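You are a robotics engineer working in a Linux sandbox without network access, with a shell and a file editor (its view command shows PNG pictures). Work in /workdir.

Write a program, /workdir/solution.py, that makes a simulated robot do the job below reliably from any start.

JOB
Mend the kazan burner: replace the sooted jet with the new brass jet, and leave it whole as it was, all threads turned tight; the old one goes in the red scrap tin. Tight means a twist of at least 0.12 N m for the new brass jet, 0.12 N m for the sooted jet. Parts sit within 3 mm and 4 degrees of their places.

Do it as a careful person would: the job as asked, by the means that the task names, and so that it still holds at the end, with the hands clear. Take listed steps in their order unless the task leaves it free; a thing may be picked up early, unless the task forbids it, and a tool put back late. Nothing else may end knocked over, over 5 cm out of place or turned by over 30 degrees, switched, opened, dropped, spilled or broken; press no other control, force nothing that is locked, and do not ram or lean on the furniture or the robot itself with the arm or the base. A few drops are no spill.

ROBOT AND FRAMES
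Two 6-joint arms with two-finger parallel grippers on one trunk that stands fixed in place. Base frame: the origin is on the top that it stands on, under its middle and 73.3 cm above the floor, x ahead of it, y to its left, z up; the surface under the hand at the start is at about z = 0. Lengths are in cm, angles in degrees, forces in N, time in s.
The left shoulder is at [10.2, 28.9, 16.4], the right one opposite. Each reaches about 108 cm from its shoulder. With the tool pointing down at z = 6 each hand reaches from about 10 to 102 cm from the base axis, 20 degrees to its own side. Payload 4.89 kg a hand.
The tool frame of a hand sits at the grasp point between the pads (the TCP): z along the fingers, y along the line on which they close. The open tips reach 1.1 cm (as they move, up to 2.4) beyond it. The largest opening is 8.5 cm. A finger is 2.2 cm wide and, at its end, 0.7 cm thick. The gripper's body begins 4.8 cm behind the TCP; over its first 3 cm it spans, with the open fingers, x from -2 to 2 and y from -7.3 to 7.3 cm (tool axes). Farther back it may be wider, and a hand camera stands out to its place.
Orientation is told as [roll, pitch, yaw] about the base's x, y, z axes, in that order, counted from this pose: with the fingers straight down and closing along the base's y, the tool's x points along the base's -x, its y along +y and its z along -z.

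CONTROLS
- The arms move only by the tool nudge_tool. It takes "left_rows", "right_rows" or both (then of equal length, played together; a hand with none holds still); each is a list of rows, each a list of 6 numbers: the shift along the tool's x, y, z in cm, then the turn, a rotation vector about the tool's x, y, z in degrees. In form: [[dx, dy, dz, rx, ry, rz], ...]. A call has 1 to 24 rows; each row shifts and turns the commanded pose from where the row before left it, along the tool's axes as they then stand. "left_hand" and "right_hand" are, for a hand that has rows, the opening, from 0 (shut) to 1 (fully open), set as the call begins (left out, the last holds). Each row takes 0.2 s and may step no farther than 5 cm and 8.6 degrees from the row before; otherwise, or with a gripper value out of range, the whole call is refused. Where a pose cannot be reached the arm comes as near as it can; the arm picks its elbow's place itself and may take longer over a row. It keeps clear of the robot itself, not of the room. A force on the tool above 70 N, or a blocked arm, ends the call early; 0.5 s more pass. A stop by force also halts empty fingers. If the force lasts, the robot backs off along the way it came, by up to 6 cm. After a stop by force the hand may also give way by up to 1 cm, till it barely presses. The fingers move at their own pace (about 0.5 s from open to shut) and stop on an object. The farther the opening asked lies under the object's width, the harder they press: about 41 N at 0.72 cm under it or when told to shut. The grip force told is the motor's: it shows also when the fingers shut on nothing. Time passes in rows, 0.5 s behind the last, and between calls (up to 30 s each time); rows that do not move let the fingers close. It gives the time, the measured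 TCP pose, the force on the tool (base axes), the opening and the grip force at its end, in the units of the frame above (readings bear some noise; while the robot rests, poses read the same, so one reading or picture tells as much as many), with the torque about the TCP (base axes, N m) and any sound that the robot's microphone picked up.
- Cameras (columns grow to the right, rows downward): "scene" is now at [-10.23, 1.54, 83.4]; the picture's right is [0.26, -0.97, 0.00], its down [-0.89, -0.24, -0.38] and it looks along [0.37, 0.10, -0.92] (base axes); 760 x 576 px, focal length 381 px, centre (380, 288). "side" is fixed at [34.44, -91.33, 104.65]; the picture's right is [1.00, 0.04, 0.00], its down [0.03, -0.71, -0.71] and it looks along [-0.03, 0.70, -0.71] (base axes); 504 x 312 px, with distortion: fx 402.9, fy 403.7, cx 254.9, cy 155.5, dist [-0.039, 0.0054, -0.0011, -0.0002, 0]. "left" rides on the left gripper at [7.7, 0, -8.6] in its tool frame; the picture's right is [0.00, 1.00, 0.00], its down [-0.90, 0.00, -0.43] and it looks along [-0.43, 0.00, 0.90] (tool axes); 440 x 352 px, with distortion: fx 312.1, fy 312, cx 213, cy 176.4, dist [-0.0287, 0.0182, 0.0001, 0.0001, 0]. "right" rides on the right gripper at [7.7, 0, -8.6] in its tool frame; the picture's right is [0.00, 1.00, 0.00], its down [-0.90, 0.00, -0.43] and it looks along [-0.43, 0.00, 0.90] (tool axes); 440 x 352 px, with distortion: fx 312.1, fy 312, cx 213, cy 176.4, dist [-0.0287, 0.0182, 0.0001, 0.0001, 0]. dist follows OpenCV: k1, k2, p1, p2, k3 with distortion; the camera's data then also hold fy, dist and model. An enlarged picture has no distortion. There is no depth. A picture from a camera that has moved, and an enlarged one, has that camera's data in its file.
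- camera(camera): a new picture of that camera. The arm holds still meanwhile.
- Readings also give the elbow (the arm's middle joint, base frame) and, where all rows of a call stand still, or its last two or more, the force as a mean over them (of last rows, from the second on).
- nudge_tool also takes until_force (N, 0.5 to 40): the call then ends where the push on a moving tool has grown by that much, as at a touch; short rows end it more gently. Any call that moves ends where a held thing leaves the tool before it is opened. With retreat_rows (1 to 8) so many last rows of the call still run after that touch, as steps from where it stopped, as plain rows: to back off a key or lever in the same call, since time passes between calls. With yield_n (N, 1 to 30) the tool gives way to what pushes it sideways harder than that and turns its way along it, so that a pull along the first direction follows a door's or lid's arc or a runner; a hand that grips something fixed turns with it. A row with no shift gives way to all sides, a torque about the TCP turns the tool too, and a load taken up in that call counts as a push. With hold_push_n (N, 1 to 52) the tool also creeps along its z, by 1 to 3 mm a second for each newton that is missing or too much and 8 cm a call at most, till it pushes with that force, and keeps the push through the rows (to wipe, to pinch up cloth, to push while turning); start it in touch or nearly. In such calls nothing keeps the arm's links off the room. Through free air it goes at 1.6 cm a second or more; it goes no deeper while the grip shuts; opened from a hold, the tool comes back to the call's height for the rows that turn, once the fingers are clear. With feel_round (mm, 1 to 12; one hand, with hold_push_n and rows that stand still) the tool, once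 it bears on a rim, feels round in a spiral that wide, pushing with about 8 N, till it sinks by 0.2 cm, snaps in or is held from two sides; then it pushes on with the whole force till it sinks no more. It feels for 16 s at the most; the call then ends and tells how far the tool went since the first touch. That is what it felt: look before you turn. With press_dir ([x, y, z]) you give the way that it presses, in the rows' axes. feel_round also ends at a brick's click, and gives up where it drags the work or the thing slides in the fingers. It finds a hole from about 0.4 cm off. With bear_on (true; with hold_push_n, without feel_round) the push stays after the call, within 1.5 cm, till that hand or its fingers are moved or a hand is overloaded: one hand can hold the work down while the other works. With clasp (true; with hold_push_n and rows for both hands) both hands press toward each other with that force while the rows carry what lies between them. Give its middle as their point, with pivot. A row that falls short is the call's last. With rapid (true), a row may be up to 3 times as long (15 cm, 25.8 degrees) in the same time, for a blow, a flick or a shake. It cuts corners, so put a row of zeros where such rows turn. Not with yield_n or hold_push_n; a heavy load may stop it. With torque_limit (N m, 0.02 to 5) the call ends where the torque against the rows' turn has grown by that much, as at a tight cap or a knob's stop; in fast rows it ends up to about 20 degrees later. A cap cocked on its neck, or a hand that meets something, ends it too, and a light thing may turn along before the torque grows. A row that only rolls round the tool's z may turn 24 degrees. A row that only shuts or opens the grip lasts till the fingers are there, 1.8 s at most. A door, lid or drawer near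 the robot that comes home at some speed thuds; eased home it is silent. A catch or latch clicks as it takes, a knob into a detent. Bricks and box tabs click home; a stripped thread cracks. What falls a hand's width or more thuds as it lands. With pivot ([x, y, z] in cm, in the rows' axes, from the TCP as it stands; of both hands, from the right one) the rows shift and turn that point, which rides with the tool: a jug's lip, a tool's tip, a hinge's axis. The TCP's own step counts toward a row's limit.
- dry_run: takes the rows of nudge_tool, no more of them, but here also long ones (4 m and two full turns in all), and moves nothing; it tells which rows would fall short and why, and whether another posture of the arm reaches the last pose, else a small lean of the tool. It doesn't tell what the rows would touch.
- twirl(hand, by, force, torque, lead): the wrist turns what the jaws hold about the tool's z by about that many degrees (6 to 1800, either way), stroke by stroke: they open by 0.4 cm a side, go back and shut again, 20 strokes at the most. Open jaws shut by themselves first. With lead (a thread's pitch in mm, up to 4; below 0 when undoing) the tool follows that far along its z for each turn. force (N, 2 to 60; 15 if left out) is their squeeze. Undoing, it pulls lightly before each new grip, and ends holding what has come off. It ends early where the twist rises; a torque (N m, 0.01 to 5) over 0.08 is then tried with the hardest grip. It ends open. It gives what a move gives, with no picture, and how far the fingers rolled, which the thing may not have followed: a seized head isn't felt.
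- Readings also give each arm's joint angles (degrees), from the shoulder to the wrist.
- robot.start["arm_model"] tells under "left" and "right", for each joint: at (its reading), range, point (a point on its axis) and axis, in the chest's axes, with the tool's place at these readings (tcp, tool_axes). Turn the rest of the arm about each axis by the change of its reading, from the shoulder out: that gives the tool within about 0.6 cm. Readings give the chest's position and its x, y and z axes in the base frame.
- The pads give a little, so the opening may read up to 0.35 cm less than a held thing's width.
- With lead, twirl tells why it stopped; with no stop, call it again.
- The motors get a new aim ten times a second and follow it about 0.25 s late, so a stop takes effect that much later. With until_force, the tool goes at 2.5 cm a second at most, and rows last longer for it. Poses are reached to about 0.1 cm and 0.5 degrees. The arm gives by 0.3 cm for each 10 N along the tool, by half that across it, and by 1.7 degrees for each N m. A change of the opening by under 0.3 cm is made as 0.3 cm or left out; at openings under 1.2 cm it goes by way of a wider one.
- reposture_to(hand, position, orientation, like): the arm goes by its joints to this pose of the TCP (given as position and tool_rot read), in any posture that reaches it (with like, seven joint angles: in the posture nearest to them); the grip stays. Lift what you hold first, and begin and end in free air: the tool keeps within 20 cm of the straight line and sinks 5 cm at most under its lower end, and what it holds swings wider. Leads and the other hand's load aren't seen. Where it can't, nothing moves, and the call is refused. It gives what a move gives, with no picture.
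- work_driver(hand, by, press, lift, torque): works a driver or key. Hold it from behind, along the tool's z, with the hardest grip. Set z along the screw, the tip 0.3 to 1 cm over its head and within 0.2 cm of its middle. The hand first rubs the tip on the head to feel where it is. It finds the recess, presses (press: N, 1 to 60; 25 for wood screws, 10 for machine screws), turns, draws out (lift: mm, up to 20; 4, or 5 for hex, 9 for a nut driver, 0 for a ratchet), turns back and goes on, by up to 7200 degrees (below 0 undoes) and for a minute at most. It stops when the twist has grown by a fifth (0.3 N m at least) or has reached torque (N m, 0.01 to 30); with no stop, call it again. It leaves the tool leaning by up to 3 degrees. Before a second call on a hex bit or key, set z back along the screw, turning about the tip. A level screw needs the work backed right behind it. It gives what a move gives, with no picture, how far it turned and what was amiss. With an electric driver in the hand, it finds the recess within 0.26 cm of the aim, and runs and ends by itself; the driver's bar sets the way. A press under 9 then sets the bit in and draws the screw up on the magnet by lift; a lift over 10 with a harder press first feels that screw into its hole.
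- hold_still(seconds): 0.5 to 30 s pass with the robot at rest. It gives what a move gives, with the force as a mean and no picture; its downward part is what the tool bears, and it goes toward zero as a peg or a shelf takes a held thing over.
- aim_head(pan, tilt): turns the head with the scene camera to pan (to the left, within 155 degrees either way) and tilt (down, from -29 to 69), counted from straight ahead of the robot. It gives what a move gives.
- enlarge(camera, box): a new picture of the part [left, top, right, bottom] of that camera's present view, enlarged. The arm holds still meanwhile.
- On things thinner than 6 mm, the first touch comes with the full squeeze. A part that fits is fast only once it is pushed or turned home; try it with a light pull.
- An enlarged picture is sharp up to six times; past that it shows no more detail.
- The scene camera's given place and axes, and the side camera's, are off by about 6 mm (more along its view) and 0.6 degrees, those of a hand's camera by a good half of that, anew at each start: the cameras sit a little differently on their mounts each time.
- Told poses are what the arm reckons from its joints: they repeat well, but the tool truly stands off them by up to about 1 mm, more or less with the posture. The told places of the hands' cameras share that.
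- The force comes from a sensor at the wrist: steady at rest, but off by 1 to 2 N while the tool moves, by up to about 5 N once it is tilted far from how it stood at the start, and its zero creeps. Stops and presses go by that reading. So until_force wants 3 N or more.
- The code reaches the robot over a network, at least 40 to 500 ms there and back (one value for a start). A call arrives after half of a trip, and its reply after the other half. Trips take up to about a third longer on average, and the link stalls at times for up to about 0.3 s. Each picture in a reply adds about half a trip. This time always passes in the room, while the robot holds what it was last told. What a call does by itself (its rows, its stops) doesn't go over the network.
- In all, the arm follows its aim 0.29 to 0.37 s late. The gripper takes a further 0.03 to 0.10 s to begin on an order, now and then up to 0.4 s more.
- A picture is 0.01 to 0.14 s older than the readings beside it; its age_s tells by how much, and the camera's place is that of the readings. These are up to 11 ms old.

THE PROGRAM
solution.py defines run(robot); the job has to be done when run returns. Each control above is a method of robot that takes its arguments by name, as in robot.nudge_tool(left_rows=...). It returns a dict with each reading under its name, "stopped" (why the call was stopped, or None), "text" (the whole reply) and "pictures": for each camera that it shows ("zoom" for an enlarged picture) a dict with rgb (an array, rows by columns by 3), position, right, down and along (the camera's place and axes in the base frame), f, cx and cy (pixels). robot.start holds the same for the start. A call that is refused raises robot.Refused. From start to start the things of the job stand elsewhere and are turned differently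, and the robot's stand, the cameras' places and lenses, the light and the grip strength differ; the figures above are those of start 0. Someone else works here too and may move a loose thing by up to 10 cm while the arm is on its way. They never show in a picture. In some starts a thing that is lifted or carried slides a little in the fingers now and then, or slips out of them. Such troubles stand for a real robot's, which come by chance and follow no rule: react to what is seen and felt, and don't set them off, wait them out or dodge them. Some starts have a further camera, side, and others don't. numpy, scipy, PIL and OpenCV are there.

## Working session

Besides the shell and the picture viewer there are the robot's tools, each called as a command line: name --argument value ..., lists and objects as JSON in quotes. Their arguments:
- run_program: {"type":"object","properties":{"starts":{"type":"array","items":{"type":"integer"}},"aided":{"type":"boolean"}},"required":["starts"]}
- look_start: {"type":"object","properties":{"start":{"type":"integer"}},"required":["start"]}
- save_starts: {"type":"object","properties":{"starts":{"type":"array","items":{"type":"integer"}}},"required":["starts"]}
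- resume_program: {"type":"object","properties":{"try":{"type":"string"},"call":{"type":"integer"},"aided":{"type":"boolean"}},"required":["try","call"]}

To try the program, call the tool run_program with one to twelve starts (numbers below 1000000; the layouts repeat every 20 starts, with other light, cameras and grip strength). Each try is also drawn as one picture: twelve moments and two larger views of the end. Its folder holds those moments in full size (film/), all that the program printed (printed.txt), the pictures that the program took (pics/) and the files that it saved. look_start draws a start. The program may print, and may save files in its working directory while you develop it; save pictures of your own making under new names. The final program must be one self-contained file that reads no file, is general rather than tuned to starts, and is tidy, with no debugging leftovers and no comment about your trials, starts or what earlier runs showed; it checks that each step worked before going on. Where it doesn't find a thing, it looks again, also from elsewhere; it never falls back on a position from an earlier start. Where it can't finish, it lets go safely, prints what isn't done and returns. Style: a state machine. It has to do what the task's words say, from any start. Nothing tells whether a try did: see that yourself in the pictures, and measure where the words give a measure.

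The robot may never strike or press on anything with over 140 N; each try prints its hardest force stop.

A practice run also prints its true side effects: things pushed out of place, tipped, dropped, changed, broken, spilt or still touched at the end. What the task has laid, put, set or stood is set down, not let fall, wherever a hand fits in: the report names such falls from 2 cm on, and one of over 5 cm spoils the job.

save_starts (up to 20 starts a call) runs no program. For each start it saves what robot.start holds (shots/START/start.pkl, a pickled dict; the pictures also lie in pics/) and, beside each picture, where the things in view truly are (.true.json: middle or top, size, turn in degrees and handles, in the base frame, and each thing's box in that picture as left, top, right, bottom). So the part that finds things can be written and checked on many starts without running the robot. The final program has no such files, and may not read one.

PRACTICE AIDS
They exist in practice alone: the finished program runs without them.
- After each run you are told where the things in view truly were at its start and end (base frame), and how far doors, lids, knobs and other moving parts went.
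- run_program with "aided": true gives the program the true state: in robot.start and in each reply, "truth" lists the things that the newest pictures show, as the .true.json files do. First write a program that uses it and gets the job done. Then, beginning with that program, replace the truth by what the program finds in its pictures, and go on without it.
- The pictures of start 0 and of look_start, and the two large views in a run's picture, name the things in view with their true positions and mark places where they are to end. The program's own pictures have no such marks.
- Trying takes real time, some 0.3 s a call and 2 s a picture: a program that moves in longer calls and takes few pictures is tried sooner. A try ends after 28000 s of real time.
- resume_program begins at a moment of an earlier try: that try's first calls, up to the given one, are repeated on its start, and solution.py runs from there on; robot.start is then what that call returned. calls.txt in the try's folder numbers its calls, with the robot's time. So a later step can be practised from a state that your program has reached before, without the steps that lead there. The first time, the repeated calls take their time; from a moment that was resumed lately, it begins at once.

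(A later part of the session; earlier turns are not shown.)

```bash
    def in_tin(self, model):
        x, y, z = np.abs(self.poses[TIN].local(self.body(model).middle))
        return x < 4.6 and y < 3.6 and z < 2.6

    def lying_on(self, model):
        """The other loose things that are in the way of lifting this one, the highest first."""
        rising = self.body(model).skin[::3, None] + np.arange(0.8, 14, 0.6)[:, None] * Z
        found = [other for other in self.poses if other not in (model, TIN)
                 and (self.body(other).distance(rising) < -0.12).sum() > 5]
        return sorted(found, key=lambda other: -self.body(other).skin[:, 2].max())

    def beside(self, model, gap):
        skin = self.body(model).skin
        return [other for other in self.poses if other is not model and self.body(other).distance(skin).min() < gap]


Transfer = namedtuple('Transfer', 'grip pick place target')


class Planner:
    """Chooses grips, places and routes that keep the hand, the wrist and the load clear."""
    STANDOFF = 3.5
    MOST_TILT = 72

    def __init__(self, arm, world):
        self.arm, self.world = arm, world
        self.failed = Counter()

    def gaps(self, tool, opening, *without):
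        """Clearances of the points of hand and wrist at a pose, or None where the arm cannot go."""
        posture = self.arm.posture(tool)
        if posture is None or abs(posture.twist) > self.arm.TWIST_LIMIT:
            return None
        shape = hand_shape(opening)
        return np.concatenate([self.world.room(tool.world(shape.skin), *without) - 0.25 * (shape.grain - 0.45),
                               self.world.room(posture.links, *without) - self.arm.LINK_RADIUS])

    def access(self, model, tool, opening):
        """The cost of coming down to a pose and away again, infinite where something is in the way."""
        back = tool + -self.STANDOFF * tool.axis
        cost = 0.0
        for pose in (tool, tool + -1.5 * tool.axis, back, back + 4 * Z, back + 9 * Z):
            gaps = self.gaps(pose, opening, model)
            if gaps is None or gaps.min() < 0.03:
                return np.inf
            cost += 25 * np.exp(-gaps / 1.2).mean()
        return cost

    def strain(self, tool):
        """The cost of a posture, before looking at what is round it."""
        tilt = 180 - tool.tilt
        posture = self.arm.posture(tool) if tilt < self.MOST_TILT else None
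        if posture is None or abs(posture.twist) > self.arm.TWIST_LIMIT:
            return np.inf
        return 0.04 * tilt + (posture.twist / 110) ** 2

    def picks(self, model, pose, leans=None):
        """The grips that can be taken, as (cost, grip), the best first."""
        found = []
        for index, grip in enumerate(model.grips):
            tool = pose @ grip.tool
            cost = self.strain(tool) if leans is None or grip.lean in leans else np.inf
            if np.isfinite(cost):
                cost += self.access(model, tool, grip.opening) + 2 * self.failed[model, index]
                found.append((cost, index, grip))
        return [(cost, grip) for cost, _, grip in sorted(found) if np.isfinite(cost)]

    def transfer(self, model, pose, targets, leans=None, accept=None):
        """The cheapest way to take a thing from a pose to a target. targets(grip) gives (cost, pose)."""
        options = []
        for cost, grip in self.picks(model, pose, leans)[:10]:
            pick = pose @ grip.tool
            start = self.arm.attitude(pick)
            for extra, target in targets(grip):
                place = target @ grip.tool
                extra += self.strain(place)
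                if np.isfinite(extra):
                    extra += 0.02 * length(self.arm.attitude(place) - start)
                    options.append((cost + extra, len(options), Transfer(grip, pick, place, target)))
        checked, least = [], np.inf
        for cost, index, way in sorted(options)[:400]:
            if cost + 1 > least and len(checked) >= 8:
                break
            cost += self.access(model, way.place, way.grip.opening)
            if np.isfinite(cost) and (accept is None or accept(way)):
                checked.append((cost, index, way))
                least = min(least, cost)
        return [way for _, _, way in sorted(checked)]

    def spots(self, model, near, gap=3.0, taken=(), count=14):
        """Free places on the table for a thing, as (cost, place). taken are (place, radius) to keep free."""
        world, radius = self.world, model.shape.radius
        places = np.mgrid[0:90:2.0, -50:90:2.0, 0:1].reshape(3, -1).T
        room = np.minimum(world.plan.distance(places), length(places - world.base.p) - 12)
        discs = [(world.body(m).middle * [1, 1, 0], m.shape.radius) for m in world.poses if m is not model]
        for place, size in [*discs, *taken]:
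            room = np.minimum(room, length(places - place) - size)
        reach = length((places - self.arm.root)[:, :2])
        cost = (0.12 * length((places - near)[:, :2]) + 6 * np.exp((radius + gap - room) / 2.5)
                + 0.4 * np.maximum(0, np.maximum(34 - reach, reach - 65)))
        cost[(room < radius + gap) | (reach < self.arm.NEAREST + 3)] = np.inf
        found = []
        for k in np.argsort(cost)[:np.isfinite(cost).sum()]:
            if len(found) < count and all(length(places[k] - place) > 5 for _, place in found):
                found.append((cost[k], places[k]))
        return found

    def parking(self, model):
        """Places for a thing that leave the nearer ones, and the ways there, to the parts still under it."""
        taken, base = [], self.world.base.p
        for part in STACK[:STACK.index(model)] if model in STACK else []:
            if part in self.world.poses and not self.world.standing(part):
                for _, place in self.spots(part, base, taken=taken, count=1):
                    taken += [(point, part.shape.radius) for point in (place, (place + base) / 2)]
        near = self.world.poses[model].p
        return self.spots(model, near, taken=taken) or self.spots(model, near, gap=1.0)

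    @staticmethod
    def resting_on(model, spots, tilt, pose, lift=0.0):
        """Targets for a grip: the thing at rest with this tilt, at the spots, facing any way."""
        def targets(grip):
            square = 90 - bearing(grip.tool.R[:, 1])
            spins = (square, square + 180) if tilt % 180 else (0,)
            for yaw, spin in itertools.product(pose.yaw + np.arange(0, 360, 30), spins):
                axes = turn(yaw * Z) @ turn(tilt * Y) @ turn(spin * Z)
                if (axes @ grip.tool.axis)[2] < -0.25:
                    rest = model.resting(np.zeros(2), axes) + lift * Z
                    yield from ((cost, rest + place * [1, 1, 0]) for cost, place in spots)
        return targets

    def to_table(self, model):
        """Ways to stand a thing upright on the table, or else to lay it where that can be done next."""
        pose, spots = self.world.poses[model], self.parking(model)
        ways = self.transfer(model, pose, self.resting_on(model, spots, 0, pose))
        lying = [tilt for tilt in model.rests if tilt % 180]
        if ways or not lying:
            return ways

        @functools.lru_cache(maxsize=None)
        def can_be_raised(x, y, facing):
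            laid = model.resting((x, y), turn(facing * Z) @ turn(lying[0] * Y))
            return bool(self.transfer(model, laid, self.resting_on(model, [(0, np.array([x, y, 0]))], 0, laid)))

        def useful(way):
            middle = way.target.world(model.shape.middle)
            return can_be_raised(round(middle[0]), round(middle[1]), round(bearing(way.target.axis)))

        spots = self.spots(model, pose.p, gap=6.0) or spots
        return self.transfer(model, pose, self.resting_on(model, spots, lying[0], pose), accept=useful)

    def to_tin(self, model):
        pose = self.world.poses[model]
        tilt = min(model.rests, key=lambda rest: abs(rest - pose.tilt))
        return self.transfer(model, pose, self.resting_on(model, [(0, self.world.poses[TIN].p)], tilt, pose, TIN_FLOOR))

    def to_seat(self, model):
        """Ways to the thing's seat on the burner, preferring the turn that it had there."""
        seat = self.world.seat(model)
        weight = 0.04 * (model in STACK)
        turns = [wrapped(angle) for angle in range(0, 360, model.symmetry or 5)]
        targets = [(weight * abs(angle), seat.turned(angle * Z, seat.p)) for angle in turns]
        return self.transfer(model, self.world.poses[model], lambda grip: targets, leans=(0,))

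    def lowest(self, tool, points, floor, margin, without):
        """The least height, not under the floor, to which the tool can come down with this margin."""
        height = max(floor, 45.0)
        while height > floor:
            pose = tool + (height - tool.p[2]) * Z
            spare = self.world.room(pose.world(points), *without).min() - margin
            if spare < 0.1:
                break
            height = max(floor, height - min(spare, 4.0))
        return height

    def route(self, end, opening, load=None, margin=3.0, step=3.5):
        """Poses that go over everything to a place above the end; with a load, as low as they safely can.

        load is the thing held and its pose in the tool frame.
        """
        start = self.arm.tool
        poses = self.arm.blend(start, end, step, self.arm.ROW_TURN * 0.95)
        points, without = hand_shape(opening).skin, ()
        floors = np.array([pose.p[2] for pose in poses])
        if load:
            points, without = np.vstack([points, load[1].world(load[0].shape.skin)]), (load[0],)
            floors[1:-1] = floors.min()
        safe = np.array([self.lowest(pose, points, floor, margin, without) for pose, floor in zip(poses, floors)])
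        heights = np.minimum(np.maximum.accumulate(safe), np.maximum.accumulate(safe[::-1])[::-1])
        heights = ndimage.maximum_filter1d(heights, 3)
        path = [pose + (height - pose.p[2]) * Z for pose, height in zip(poses, heights)]
        pause = [None] * int(heights[0] > start.p[2] + 0.5)
        return path[:1] + pause + path[1:] + [None, end + (safe[-1] - end.p[2]) * Z]

E
cat > src/s6_job.py <<'E'

# ------------------------------------------------------------------------------------- the job

TABLE, TIN_GOAL, SEAT, LOOSEN, TIGHTEN = 'the table', 'the tin', 'its seat', 'loosen', 'tighten'
THREAD_PITCH = 1.25
TIGHT = 0.25
PROOF = 0.17


class GiveUp(Exception):
    """The job cannot be carried on."""


class Job:
    """The state machine. Each state is a method that returns the next state, or None at the end."""
    MOST_STEPS, MOST_TRIES = 600, 7
    SURVEY = [(42, 42, 64), (40, 4, 64), (28, 14, 56)]
    SECOND_SURVEY = [(52, 18, 52), (26, -6, 50), (52, 56, 52)]

    def __init__(self, robot):
        self.robot = robot
        self.arm, self.idle_arm = Arm(robot, 'left'), Arm(robot, 'right')
        self.camera, self.world = HandCamera(self.arm), World()
        self.planner = Planner(self.arm, self.world)
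        self.thing = self.goal = self.way = self.held = self.fresh = None
        self.doubted, self.last_seen, self.tries = [], {}, Counter()
        self.jet_tight = False

    def run(self):
        state = self.make_room
        try:
            for _ in range(self.MOST_STEPS):
                state = state()
                if state is None:
                    return
            raise GiveUp('too many steps')
        except (GiveUp, self.robot.Refused) as reason:
            self.give_up(reason)

    # ---- helpers

    def count_try(self, what, most=None):
        self.tries[self.thing, what] += 1
        if self.tries[self.thing, what] > (most or self.MOST_TRIES):
            raise GiveUp(f'{self.thing.name}: no success with "{what}"')
        return self.tries[self.thing, what]

    def doubt(self, *models):
        self.doubted += [model for model in models if model not in self.doubted]

    def travel(self, end, opening=8.5):
        """Takes the empty hand over everything to a pose, and tells whether it got there."""
        route = self.planner.route(end, opening)
        stop = self.arm.follow(route, 4.0, opening)
        if stop is None:
            stop = self.arm.follow([end, None], 1.5)
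        if stop in (BLOCKED, LOST):
            self.rise(6)
        return stop is None

    def rise(self, height, opening=None):
        self.arm.follow([self.arm.tool + height * Z], 1.5, opening)

    def look(self, point, radius, distance, slants, yaw=None):
        """Enlarged views of a point, one for each slant (back, aside) that the hand can take."""
        views = []
        for back, aside in slants:
            now = self.arm.attitude(self.arm.tool)[2] if yaw is None else yaw
            middle = bearing(point - self.arm.root)
            yaws = sorted(middle + np.arange(-120, 151, 30), key=lambda a: abs(a - now) + abs(a - middle) / 3)
            for further, angle in itertools.product((0, 7, 14), yaws if yaw is None else [yaw]):
                tool = self.camera.aimed(point, distance + further, angle, back, aside)
                gaps = self.planner.gaps(tool, 8.5)
                if gaps is not None and gaps.min() > 3 and self.arm.reaches([tool]):
                    if self.travel(tool):
                        views.append(self.camera.shoot(point, radius))
                    break
        return views

    def overview(self, places):
        views = []
        for place in places:
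            self.travel(self.camera.aimed(np.array(place, float), 0, 0, 0, 0))
            views.append(self.camera.shoot())
        return views

    def candidates(self, model, views, low, high):
        """Poses that a thing may have in the pictures, the likeliest first."""
        others = self.world.bodies(model)
        cloud = Cloud(model.colour, views, others, self.world.plan, low, high)
        poses = [] if model is TIN else cloud.poses(model)
        for tilt in model.rests:
            poses += cloud.poses(model, tilt, model.resting((0, 0), turn(tilt * Y)).p[2], wanted=2)
        sightings = [fit(model, pose, views, others, 0.8) for pose in poses]
        return [s.pose for s in sorted(sightings, key=lambda s: -s.agreement) if s.agreement > 0.15]

    def examine(self, model, guesses):
        """Looks closely where a thing should be. Stores its pose and tells whether it is there."""
        middle, size = guesses[0].world(model.shape.middle), model.shape.radius
        views = self.look(middle, size + 1.6, max(21, 17 + 1.9 * size), [(16, 20), (16, -20)])
        if len(views) < 2:
            views += self.look(middle, size + 1.6, max(26, 22 + 1.9 * size), [(0, 0), (30, 0)])
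        if not views:
            return False
        others = self.world.bodies(model)
        guesses = [pose for pose in guesses if length(pose.world(model.shape.middle) - middle) < 3]
        best = max((fit(model, pose, views, others, 0.7) for pose in guesses), key=lambda s: s.support)
        if best.agreement < 0.45:
            return False
        pose = model.overturned(best.pose) if model.reversible and best.pose.tilt > 90 else best.pose
        self.world.poses[model] = self.at_rest(model, pose, views)
        return True

    def at_rest(self, model, pose, views):
        """The pose fitted anew with the thing held to the table, if it is near enough to resting there."""
        for tilt in model.rests:
            lean = lean_vector(pose.axis)
            axes = turn(unit(lean) * (tilt - pose.tilt)) @ pose.R
            rest = model.resting(pose.world(model.shape.middle), axes)
            lift = (pose.world(model.shape.middle) - rest.world(model.shape.middle))[2]
            if abs(lift) < 0.3 and abs(tilt - pose.tilt) < 20 / model.shape.radius:
                return fit(model, rest, views, self.world.bodies(model), 0.25, level=True).pose
        return pose

    # ---- states that find things

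    def make_room(self):
        """Lifts both hands and swings the idle arm out of the way."""
        idle = self.idle_arm
        raised = idle.tool + max(0, 46 - idle.tool.p[2]) * Z
        aside = Pose(idle.root * [1, 1, 0] + 36 * heading(-35) + 46 * Z, turn(-35 * Z) @ DOWN)
        idle.follow(idle.blend(raised, aside, 4.5, 8), 4.5)
        self.arm.follow([self.arm.tool + max(0, 40 - self.arm.tool.p[2]) * Z], 4.5, 8.5)
        return self.survey

    def survey(self):
        """Finds the burner from above, then the tin and the new jet, and maps the free table."""
        views = []
        for places in (self.SURVEY, self.SECOND_SURVEY):
            views += self.overview(places)
            poses = Cloud('dark', views, [], None, (0, -45), (75, 75)).poses(RING, 0, RING.seat)
            found = [fit(RING, pose.turned(angle * Z, pose.p), views, [], level=True)
                     for pose in poses for angle in (0, 45)]
            if found and max(s.agreement for s in found) > 0.3:
                break
        else:
            raise GiveUp('the burner was not found')
        self.calibrate(max(found, key=lambda s: s.agreement).pose)
        for model in (TIN, NEW_JET):
            self.last_seen[model] = self.world.base.p
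            for pose in self.candidates(model, views, (0, -45), (75, 75))[:1]:
                self.world.poses[model] = pose
            self.world.plan = FloorPlan(views, self.world.bodies())
        self.doubt(*[model for model in (TIN, NEW_JET) if model not in self.world.poses], NEW_JET)
        return self.choose

    def calibrate(self, ring):
        """Solves the camera's mount and the burner's pose together, from views all round the support ring."""
        world, top = self.world, ring.world(RING.shape.middle)
        world.base, world.poses[RING] = ring + -RING.seat * Z, ring
        middle = bearing(top - self.arm.root) + 20
        views = self.look(top, 11, 31, [(0, 0), (32, 0)], middle)
        views += self.look(top, 11, 42, [(0, 0)], middle + 100) + self.look(top, 11, 31, [(0, 0)], middle - 100)
        views += self.look(top, 11, 31, [(25, 15)], middle - 60)
        sighting = fit(RING, ring, views, [], 1.0, level=True, calibrate=True) if len(views) > 2 else None
        if sighting is None or sighting.agreement < 0.5:
            raise GiveUp('the burner could not be measured')
        foot = sighting.pose + -RING.seat * Z
        world.base = max((foot.turned(angle * Z, foot.p) for angle in range(0, 360, 90)),
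                         key=lambda base: sum(view.read(view.share['brass'], base.world(PIPE_NUT)) for view in views))
        world.poses = {model: world.seat(model) for model in (OLD_JET, *STACK)}

    def locate(self):
        """Looks at the thing where it was last known to be."""
        thing = self.thing
        if thing in self.world.poses:
            pose = self.world.poses[thing]
            turned_over = [thing.overturned(pose)] if 45 < pose.tilt < 135 else []
            if self.examine(thing, [pose, *turned_over]):
                return self.found
            self.last_seen[thing] = self.world.poses.pop(thing).p
        return self.search

    def search(self):
        """Seeks a lost thing round where it was, and then over the whole table."""
        thing = self.thing
        attempt = self.count_try('search')
        if attempt % 3 == 1:
            place = self.last_seen[thing] * [1, 1, 0]
            views = self.look(place, 30, 52, [(0, 0), (24, 22), (24, -22)])
            low, high = place[:2] - 28, place[:2] + 28
        else:
            views = self.overview(self.SURVEY + self.SECOND_SURVEY)
            low, high = (0, -45), (75, 75)
        poses = self.candidates(thing, views, low, high) if views else []
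        for _ in range(3):
            if poses and self.examine(thing, poses + [thing.overturned(pose) for pose in poses if thing is not TIN]):
                return self.found
            poses = [pose for pose in poses if length(pose.p - poses[0].p) > 4]
        return self.search

    def found(self):
        self.fresh = self.thing
        self.tries[self.thing, 'search'] = 0
        self.doubted = [model for model in self.doubted if model is not self.thing]
        return self.choose

    # ---- states that decide

    def errand(self):
        """The next thing to handle and what to do with it, or None when all is done."""
        world = self.world
        if not self.jet_tight:
            if not (world.on_stud(NEW_JET) or world.standing(NEW_JET)):
                return NEW_JET, TABLE
            for part in reversed(STACK):
                if not world.standing(part):
                    return part, TABLE
            if world.on_stud(OLD_JET):
                return OLD_JET, LOOSEN
        if not world.in_tin(OLD_JET):
            return OLD_JET, TIN_GOAL
        if not self.jet_tight:
            return NEW_JET, TIGHTEN if world.on_stud(NEW_JET) else SEAT
        for level, part in enumerate(STACK):
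            if not world.seated(part):
                for upper in reversed(STACK[level + 1:]):
                    if not world.standing(upper):
                        return upper, TABLE
                return part, SEAT if world.poses[part].tilt < 15 else TABLE
        return None

    def choose(self):
        if self.doubted:
            self.thing = self.doubted[0]
            return self.locate
        errand = self.errand()
        if errand is None:
            return self.finish
        self.thing, self.goal = errand
        for upper in self.world.lying_on(self.thing)[:1]:
            self.thing, self.goal = upper, TABLE
        if self.fresh is not self.thing:
            if self.goal in (LOOSEN, TIN_GOAL) and self.fresh is not TIN:
                self.thing = TIN
            return self.locate
        self.count_try(self.goal)
        return {LOOSEN: self.loosen, TIGHTEN: self.tighten}.get(self.goal, self.plan)

    def plan(self):
        """Picks a grip and a place for the errand."""
        ways = {TABLE: self.planner.to_table, TIN_GOAL: self.planner.to_tin, SEAT: self.planner.to_seat}[self.goal]
        for way in ways(self.thing)[:12]:
            if self.arm.reaches([way.pick + 12 * Z, way.pick, way.place + 12 * Z, way.place]):
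                self.way = way
                return self.grasp
        if self.goal != TABLE:
            self.goal = TABLE
            return self.plan
        raise GiveUp(f'no way to take the {self.thing.name}')

    # ---- states that move things

    def take_hold(self, grip, pick):
        """Comes down onto a thing, feeling for it, and tells whether the fingers got round it."""
        self.fresh = None
        back = pick + -self.planner.STANDOFF * pick.axis
        if not self.travel(back, grip.opening):
            return False
        self.arm.settle(pick + -(self.planner.STANDOFF - 0.5) * pick.axis)
        stop = self.arm.follow([pick], 0.5, until_force=4)
        if stop is None or (stop == TOUCHED and length(self.arm.tool.p - pick.p) < 0.35):
            return True
        self.arm.follow([back], 1.0)
        return False

    def let_go(self, opening):
        self.held = None
        self.arm.set_fingers(opening)
        self.arm.follow([self.arm.tool + -self.planner.STANDOFF * self.arm.tool.axis], 1.0)

    def grasp(self):
        grip = self.way.grip
        if self.take_hold(grip, self.way.pick):
            if abs(self.arm.set_fingers(0) - grip.width) < 0.35:
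                self.held = grip.tool.inverse()
                return self.carry
            self.let_go(grip.opening)
        self.planner.failed[self.thing, [g is grip for g in self.thing.grips].index(True)] += 1
        self.doubt(self.thing)
        return self.choose

    def carry(self):
        """Takes the thing, low and over nothing, to just above its place."""
        route = self.planner.route(self.way.place, self.way.grip.width, (self.thing, self.held), 1.3, 1.7)
        stop = self.arm.follow(route, 1.8) or self.arm.settle(route[-1])
        if stop == LOST or abs(self.arm.opening - self.way.grip.width) > 0.6:
            return self.dropped
        if stop:
            raise GiveUp(f'the way of the {self.thing.name} is blocked')
        return self.set_down

    def set_down(self):
        """Lowers the thing until its place bears it."""
        way, thing = self.way, self.thing
        stop = self.arm.follow([way.place + -0.8 * Z], 0.35, until_force=8 if thing in STACK else 4)
        if stop == LOST:
            return self.dropped
        if thing is NEW_JET and self.goal == SEAT:
            return self.start_thread
        as_planned = stop == TOUCHED and abs(self.arm.tool.p[2] - way.place.p[2]) < 0.5
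        self.let_go(way.grip.opening)
        self.world.poses[thing] = way.target
        if self.goal != TABLE or not as_planned:
            self.doubt(thing)
        return self.choose

    def dropped(self):
        """The thing has left the fingers: it, and whatever it may have hit, must be found anew."""
        world, thing = self.world, self.thing
        place = (self.arm.tool @ self.held).p
        self.held = None
        self.rise(10, self.way.grip.opening)
        world.poses.pop(thing)
        self.last_seen[thing] = place
        self.tries[thing, self.goal] -= 1
        self.count_try('hold')
        self.doubt(thing, *[model for model in world.poses
                            if length((world.poses[model].p - place)[:2]) < 22 and not world.lying_on(model)])
        return self.choose

    # ---- states that turn the jets

    def hold_on_stud(self):
        """Brings the open fingers round the jet on the stud, in line with its thread."""
        jet, pose = self.thing, self.world.poses[self.thing]
        upright = Pose((*self.world.base.p[:2], pose.p[2]), self.world.base.R)
        for _, grip in self.planner.picks(jet, upright, leans=(0,))[:1]:
            if self.take_hold(grip, upright @ grip.tool):
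                return grip
        self.doubt(jet)
        return None

    def loosen(self):
        """Unscrews the old jet and keeps hold of it."""
        grip = self.hold_on_stud()
        if grip is None:
            return self.choose
        for _ in range(3):
            if 'come off' in self.arm.twirl(by=-1800, lead=-THREAD_PITCH, force=30, torque=0.6):
                break
        else:
            self.let_go(grip.opening)
            self.doubt(OLD_JET)
            return self.choose
        self.arm.set_fingers(0)
        self.held, self.goal = grip.tool.inverse(), TIN_GOAL
        self.world.poses[OLD_JET] = self.arm.tool @ self.held
        targets = self.planner.resting_on(OLD_JET, [(0, self.world.poses[TIN].p)], 0, self.world.poses[OLD_JET], TIN_FLOOR)
        costs = [(self.planner.strain(target @ grip.tool) + self.planner.access(OLD_JET, target @ grip.tool, grip.opening), k, target)
                 for k, (_, target) in enumerate(targets(grip))]
        target = min(costs)[2]
        self.way = Transfer(grip, self.arm.tool, target @ grip.tool, target)
        return self.carry

    def start_thread(self):
        """Turns the new jet under a light push until it has taken the thread."""
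        self.arm.play([[0.0, 0.0, 0.0, 0.0, 0.0, 12.0]] * 5, hold_push_n=5, torque_limit=0.3)
        self.arm.twirl(by=500, lead=THREAD_PITCH, force=20, torque=TIGHT)
        self.let_go(self.way.grip.opening)
        self.world.poses[NEW_JET] = self.way.target + 0.2 * Z
        self.doubt(NEW_JET)
        return self.choose

    def tighten(self):
        """Screws the new jet home, and proves it by a twist with a hard grip."""
        grip = self.hold_on_stud()
        if grip is None:
            return self.choose
        if 'rose' in self.arm.twirl(by=1500, lead=THREAD_PITCH, force=20, torque=TIGHT):
            self.arm.set_fingers(0)
            self.jet_tight = self.arm.play([[0.0, 0.0, 0.0, 0.0, 0.0, 0.4]] * 15, torque_limit=PROOF) == TWISTED
        self.let_go(grip.opening)
        self.world.poses[NEW_JET] = self.world.seat(NEW_JET)
        self.doubt(NEW_JET)
        return self.choose

    # ---- last states

    def finish(self):
        self.rise(max(0, 38 - self.arm.tool.p[2]))
        print('The burner is whole again with the new jet tight, and the old jet is in the tin.')

    def give_up(self, reason):
        """Sets down what is held, clears the hand and tells what is left undone."""
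        if self.held is not None:
            self.arm.follow([self.arm.tool + -self.arm.tool.p[2] * Z], 0.5, until_force=8)
            self.let_go(self.way.grip.opening)
        self.rise(max(0, 38 - self.arm.tool.p[2]))
        known = self.world.poses
        undone = [] if self.jet_tight else ['the new jet is not tight on the burner']
        if not (OLD_JET in known and TIN in known and self.world.in_tin(OLD_JET)):
            undone.append('the old jet is not in the tin')
        undone += [f'the {part.name} is not in its place' for part in STACK
                   if self.world.base and not (part in known and self.world.seated(part))]
        print(f'Stopped ({reason}). Not done: {"; ".join(undone) or "the last check"}.')


def run(robot):
    Job(robot).run()
E
cat > dev/hook.py <<'E'

# ---- development hook (not part of the final program)
import pickle, time, traceback
_LOG = open('log.txt', 'w')
_N = [0]
_J = [None]
_TN = {'support ring': 'kazan support ring', 'flame ring': 'brass flame ring', 'scrap tin': 'red scrap tin'}
_TRUTH = {}
def _log(*a): print(*a, file=_LOG, flush=True)
def _sp(p): return '%s t%.1f y%.0f' % (np.round(p.p, 2), p.tilt, p.yaw)
def _wrap(cls, name, fn):
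    old = getattr(cls, name)
    def new(self, *a, **k): return fn(old, self, *a, **k)
    new.__name__ = name
    setattr(cls, name, new)
def _state(old, job):
    t = time.process_time(); r = old(job)
    _log('%5.0f %-11s %-14s %-9s cpu%.1f' % (job.arm.reading['time_s'], old.__name__, job.thing.name if job.thing else '', job.goal or '', time.process_time() - t),
         ('lean %d pick %s place %s' % (job.way.grip.lean, _sp(job.way.pick), _sp(job.way.target)) if old.__name__ == 'plan' and job.way else ''),
         ('w %.2f z %.2f' % (job.arm.opening, job.arm.tool.p[2]) if old.__name__ in ('grasp', 'carry') else ''))
    return r
for _n in STATES if 'STATES' in globals() else [n for n, f in vars(Job).items() if callable(f) and f.__code__.co_argcount == 1 and n not in ('run', 'choose', 'found', 'errand', 'hold_on_stud')]:
    _wrap(Job, _n, _state)
def _play(old, arm, rows, *a, **k):
    r = old(arm, rows, *a, **k)
    if r: _log('        stop', r, _sp(arm.tool), 'w', arm.opening, 'F', arm.read('ft_force'), 'Tz', arm.read('torque')[2], arm.reading['stopped'][:60] if r in (BLOCKED, TWISTED) else '')
    if arm.reading.get('sound'): _log('        sound', arm.reading['sound'])
    return r
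_wrap(Arm, 'play', _play)
def _follow(old, arm, poses, *a, **k):
    r = old(arm, poses, *a, **k)
    if r == SHORT: _log('        short', _sp(arm.tool), 'want', _sp([p for p in poses if p is not None][-1]))
    return r
_wrap(Arm, 'follow', _follow)
def _twirl(old, arm, **k):
    r = old(arm, **k); _log('        twirl', k, '->', r[:50], arm.reading.get('fingers rolled'), _sp(arm.tool), arm.opening); return r
_wrap(Arm, 'twirl', _twirl)
def _reaches(old, arm, poses):
    r = old(arm, poses)
    if not r: _log('        unreachable', _sp(poses[-1]))
    return r
_wrap(Arm, 'reaches', _reaches)
def _shoot(old, cam, *a):
    rob = cam.arm.robot; got = []
    class P:
        def enlarge(s, **k): got.append(rob.enlarge(**k)); return got[0]
    cam.arm.robot = P()
    try: v = old(cam, *a)
    finally: cam.arm.robot = rob
    for t in got[0].get('truth', []): _TRUTH[t['name']] = t
    w = _J[0].world
    v.n = _N[0]; _N[0] += 1
    pickle.dump(dict(got[0]['pictures']['zoom'], tcp=(cam.arm.tool.p, cam.arm.tool.R), w=round(cam.arm.opening, 1), truth=got[0].get('truth'),
                     error=cam.eye.error, table=cam.eye.table, thing=_J[0].thing and _J[0].thing.name, base=w.base and (w.base.p, w.base.R),
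                     poses={m.name: (p.p, p.R) for m, p in w.poses.items()}), open('v%03d.pkl' % v.n, 'wb'))
    return v
_wrap(HandCamera, 'shoot', _shoot)
_fit = fit
_FITS = []
def fit(*a, **k):
    s = _fit(*a, **k)
    if not k.get('level'): _FITS.append(s)
    return s
def _examine(old, job, model, *a, **k):
    n = _N[0]; _FITS.clear(); r = old(job, model, *a, **k)
    t = _TRUTH.get(_TN.get(model.name, model.name)); b = max(_FITS, key=lambda s: s.support) if _FITS else None
    err = np.round(job.world.body(model).middle - t['centre'], 2) if r and t else ''
    _log('        seen v%d-%d' % (n, _N[0] - 1), model.name, r, b and '%s ag %.2f su %.2f' % (_sp(b.pose), b.agreement, b.support), 'err', err, t and 'true t%s' % t['tilt'])
    return r
_wrap(Job, 'examine', _examine)
def _cal(old, job, *a):
    old(job, *a); e = job.camera.eye.error
    _log('        base', _sp(job.world.base), 'eye', e[:3].round(2), np.degrees(e[3:]).round(2))
_wrap(Job, 'calibrate', _cal)
def run(robot):
    job = _J[0] = Job(robot)
    try: job.run()
    except Exception: _log(traceback.format_exc()); print(traceback.format_exc()[-600:])
    if job.world.plan: np.save('plan.npy', job.world.plan.raster)
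E
cat > build.sh <<'E'
#!/bin/bash
# build.sh [dev files...]: the program, with development files appended if any are named
cd /workdir; cat src/s*.py > solution.py; for f in "$@"; do cat dev/$f.py >> solution.py; done; python3 -m py_compile solution.py
E
chmod +x build.sh; ./build.sh hook; wc -l solution.py
```

```text
1498 solution.py
```

run_program --starts '[0,4,10]' --aided true

```text
start 0: the program ran to its end; ended at 47 s after 32 calls; force stops 0; side effects: none; picture: runs/020_start0/film.png
truly, at the start (base frame, cm): burner head middle [37.0, 15.0, 6.9], turned -90.0 degrees; brass flame ring middle [37.0, 15.0, 10.9], turned -90.0 degrees; flame cap middle [37.0, 15.0, 11.8], turned -90.0 degrees; kazan support ring middle [37.0, 15.0, 13.5], turned -90.0 degrees; new brass jet middle [20.9, -0.3, 1.2], turned 26.0 degrees; gorelka scrap top [28.2, -11.5, 0.4], turned 38.0 degrees; leaflet middle [52.6, -19.4, 13.3], turned -106.0 degrees; red scrap tin middle [28.2, -11.5, 1.3], turned 38.0 degrees
truly, at the end (base frame, cm): burner head middle [37.0, 15.0, 6.9], turned -90.0 degrees; brass flame ring middle [37.0, 15.0, 10.9], turned -90.0 degrees; flame cap middle [37.0, 15.0, 11.8], turned -90.0 degrees; kazan support ring middle [37.0, 15.0, 13.5], turned -90.0 degrees; new brass jet middle [20.9, -0.3, 1.2], turned 26.0 degrees; gorelka scrap top [28.2, -11.5, 0.4], turned 38.0 degrees; red scrap tin middle [28.2, -11.5, 1.3], turned 38.0 degrees
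^^^^^^^^^^^^^^^^^
  File "solution.py", line 1436, in _state
    t = time.process_time(); r = old(job)
                                 ~~~^^^^^
  File "solution.py", line 1163, in survey
    self.doubt(*[model for model in (TIN, NEW_JET) if model not in self.world.poses], NEW_JET)
    ~~~~~~~~~~^^^^^^^^^^^^^^^^^^^^^^^^^^^^^^^^^^^^^^^^^^^^^^^^^^^^^^^^^^^^^^^^^^^^^^^^^^^^^^^^
  File "solution.py", line 1432, in new
    def new(self, *a, **k): return fn(old, self, *a, **k)
                                   ~~^^^^^^^^^^^^^^^^^^^^
TypeError: _state() takes 2 positional arguments but 3 were given

start 4: the program ran to its end; ended at 49 s after 32 calls; force stops 0; side effects: none; picture: runs/020_start4/film.png
truly, at the start (base frame, cm): burner head middle [37.0, 5.0, 6.9], turned -90.0 degrees; brass flame ring middle [37.0, 5.0, 10.9], turned -90.0 degrees; flame cap middle [37.0, 5.0, 11.8], turned -90.0 degrees; kazan support ring middle [37.0, 5.0, 13.5], turned -90.0 degrees; new brass jet middle [39.5, -9.8, 1.2], turned 104.0 degrees; gorelka scrap top [20.4, -7.9, 0.4], turned -86.0 degrees; leaflet middle [63.5, -15.4, 13.3], turned -97.0 degrees
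truly, at the end (base frame, cm): burner head middle [37.0, 5.0, 6.9], turned -90.0 degrees; brass flame ring middle [37.0, 5.0, 10.9], turned -90.0 degrees; flame cap middle [37.0, 5.0, 11.8], turned -90.0 degrees; kazan support ring middle [37.0, 5.0, 13.5], turned -90.0 degrees; new brass jet middle [39.5, -9.8, 1.2], turned 104.0 degrees; sooted jet middle [37.0, 5.0, 6.1], turned -90.0 degrees; gorelka scrap top [20.4, -7.9, 0.4], turned -86.0 degrees; red scrap tin middle [20.4, -7.9, 1.3], turned -86.0 degrees
^^^^^^^^^^^^^^^^^
  File "solution.py", line 1436, in _state
    t = time.process_time(); r = old(job)
                                 ~~~^^^^^
  File "solution.py", line 1163, in survey
    self.doubt(*[model for model in (TIN, NEW_JET) if model not in self.world.poses], NEW_JET)
    ~~~~~~~~~~^^^^^^^^^^^^^^^^^^^^^^^^^^^^^^^^^^^^^^^^^^^^^^^^^^^^^^^^^^^^^^^^^^^^^^^^^^^^^^^^
  File "solution.py", line 1432, in new
    def new(self, *a, **k): return fn(old, self, *a, **k)
                                   ~~^^^^^^^^^^^^^^^^^^^^
TypeError: _state() takes 2 positional arguments but 3 were given

start 10: the program ran to its end; ended at 47 s after 32 calls; force stops 0; side effects: none; picture: runs/020_start10/film.png
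truly, at the start (base frame, cm): burner head middle [32.0, 10.0, 6.9], turned -90.0 degrees; brass flame ring middle [32.0, 10.0, 10.9], turned -90.0 degrees; flame cap middle [32.0, 10.0, 11.8], turned -90.0 degrees; kazan support ring middle [32.0, 10.0, 13.5], turned -90.0 degrees; new brass jet middle [25.1, -1.7, 1.2], turned 84.0 degrees; gorelka scrap top [28.4, -13.1, 0.4], turned -7.0 degrees; leaflet middle [57.0, -22.2, 13.3], turned -86.0 degrees; red scrap tin middle [28.4, -13.1, 1.3], turned -7.0 degrees
truly, at the end (base frame, cm): burner head middle [32.0, 10.0, 6.9], turned -90.0 degrees; brass flame ring middle [32.0, 10.0, 10.9], turned -90.0 degrees; flame cap middle [32.0, 10.0, 11.8], turned -90.0 degrees; kazan support ring middle [32.0, 10.0, 13.5], turned -90.0 degrees; new brass jet middle [25.1, -1.7, 1.2], turned 84.0 degrees; sooted jet middle [32.0, 10.0, 6.1], turned -90.0 degrees; gorelka scrap top [28.4, -13.1, 0.4], turned -7.0 degrees; red scrap tin middle [28.4, -13.1, 1.3], turned -7.0 degrees
^^^^^^^^^^^^^^^^^
  File "solution.py", line 1436, in _state
    t = time.process_time(); r = old(job)
                                 ~~~^^^^^
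  File "solution.py", line 1163, in survey
    self.doubt(*[model for model in (TIN, NEW_JET) if model not in self.world.poses], NEW_JET)
    ~~~~~~~~~~^^^^^^^^^^^^^^^^^^^^^^^^^^^^^^^^^^^^^^^^^^^^^^^^^^^^^^^^^^^^^^^^^^^^^^^^^^^^^^^^
  File "solution.py", line 1432, in new
    def new(self, *a, **k): return fn(old, self, *a, **k)
                                   ~~^^^^^^^^^^^^^^^^^^^^
TypeError: _state() takes 2 positional arguments but 3 were given
```

```bash
cd /workdir && ls && cat build.sh && cat dev/hook.py && wc -l src/*
```

```text
__pycache__
build.sh
dev
mk.sh
pics
runs
shots
solution.py
src
start0
tmp
#!/bin/bash
# build.sh [dev files...]: the program, with development files appended if any are named
cd /workdir; cat src/s*.py > solution.py; for f in "$@"; do cat dev/$f.py >> solution.py; done; python3 -m py_compile solution.py

# ---- development hook (not part of the final program)
import pickle, time, traceback
_LOG = open('log.txt', 'w')
_N = [0]
_J = [None]
_TN = {'support ring': 'kazan support ring', 'flame ring': 'brass flame ring', 'scrap tin': 'red scrap tin'}
_TRUTH = {}
def _log(*a): print(*a, file=_LOG, flush=True)
def _sp(p): return '%s t%.1f y%.0f' % (np.round(p.p, 2), p.tilt, p.yaw)
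def _wrap(cls, name, fn):
    old = getattr(cls, name)
    def new(self, *a, **k): return fn(old, self, *a, **k)
    new.__name__ = name
    setattr(cls, name, new)
def _state(old, job):
    t = time.process_time(); r = old(job)
    _log('%5.0f %-11s %-14s %-9s cpu%.1f' % (job.arm.reading['time_s'], old.__name__, job.thing.name if job.thing else '', job.goal or '', time.process_time() - t),
         ('lean %d pick %s place %s' % (job.way.grip.lean, _sp(job.way.pick), _sp(job.way.target)) if old.__name__ == 'plan' and job.way else ''),
         ('w %.2f z %.2f' % (job.arm.opening, job.arm.tool.p[2]) if old.__name__ in ('grasp', 'carry') else ''))
    return r
for _n in STATES if 'STATES' in globals() else [n for n, f in vars(Job).items() if callable(f) and f.__code__.co_argcount == 1 and n not in ('run', 'choose', 'found', 'errand', 'hold_on_stud')]:
    _wrap(Job, _n, _state)
def _play(old, arm, rows, *a, **k):
    r = old(arm, rows, *a, **k)
    if r: _log('        stop', r, _sp(arm.tool), 'w', arm.opening, 'F', arm.read('ft_force'), 'Tz', arm.read('torque')[2], arm.reading['stopped'][:60] if r in (BLOCKED, TWISTED) else '')
    if arm.reading.get('sound'): _log('        sound', arm.reading['sound'])
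    return r
_wrap(Arm, 'play', _play)
def _follow(old, arm, poses, *a, **k):
    r = old(arm, poses, *a, **k)
    if r == SHORT: _log('        short', _sp(arm.tool), 'want', _sp([p for p in poses if p is not None][-1]))
    return r
_wrap(Arm, 'follow', _follow)
def _twirl(old, arm, **k):
    r = old(arm, **k); _log('        twirl', k, '->', r[:50], arm.reading.get('fingers rolled'), _sp(arm.tool), arm.opening); return r
_wrap(Arm, 'twirl', _twirl)
def _reaches(old, arm, poses):
    r = old(arm, poses)
    if not r: _log('        unreachable', _sp(poses[-1]))
    return r
_wrap(Arm, 'reaches', _reaches)
def _shoot(old, cam, *a):
    rob = cam.arm.robot; got = []
    class P:
        def enlarge(s, **k): got.append(rob.enlarge(**k)); return got[0]
    cam.arm.robot = P()
    try: v = old(cam, *a)
    finally: cam.arm.robot = rob
    for t in got[0].get('truth', []): _TRUTH[t['name']] = t
    w = _J[0].world
    v.n = _N[0]; _N[0] += 1
    pickle.dump(dict(got[0]['pictures']['zoom'], tcp=(cam.arm.tool.p, cam.arm.tool.R), w=round(cam.arm.opening, 1), truth=got[0].get('truth'),
                     error=cam.eye.error, table=cam.eye.table, thing=_J[0].thing and _J[0].thing.name, base=w.base and (w.base.p, w.base.R),
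                     poses={m.name: (p.p, p.R) for m, p in w.poses.items()}), open('v%03d.pkl' % v.n, 'wb'))
    return v
_wrap(HandCamera, 'shoot', _shoot)
_fit = fit
_FITS = []
def fit(*a, **k):
    s = _fit(*a, **k)
    if not k.get('level'): _FITS.append(s)
    return s
def _examine(old, job, model, *a, **k):
    n = _N[0]; _FITS.clear(); r = old(job, model, *a, **k)
    t = _TRUTH.get(_TN.get(model.name, model.name)); b = max(_FITS, key=lambda s: s.support) if _FITS else None
    err = np.round(job.world.body(model).middle - t['centre'], 2) if r and t else ''
    _log('        seen v%d-%d' % (n, _N[0] - 1), model.name, r, b and '%s ag %.2f su %.2f' % (_sp(b.pose), b.agreement, b.support), 'err', err, t and 'true t%s' % t['tilt'])
    return r
_wrap(Job, 'examine', _examine)
def _cal(old, job, *a):
    old(job, *a); e = job.camera.eye.error
    _log('        base', _sp(job.world.base), 'eye', e[:3].round(2), np.degrees(e[3:]).round(2))
_wrap(Job, 'calibrate', _cal)
def run(robot):
    job = _J[0] = Job(robot)
    try: job.run()
    except Exception: _log(traceback.format_exc()); print(traceback.format_exc()[-600:])
    if job.world.plan: np.save('plan.npy', job.world.plan.raster)
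  244 src/s1_geom.py
  105 src/s2_models.py
  275 src/s3_vision.py
  153 src/s4_arm.py
  232 src/s5_plan.py
  410 src/s6_job.py
 1419 total
```

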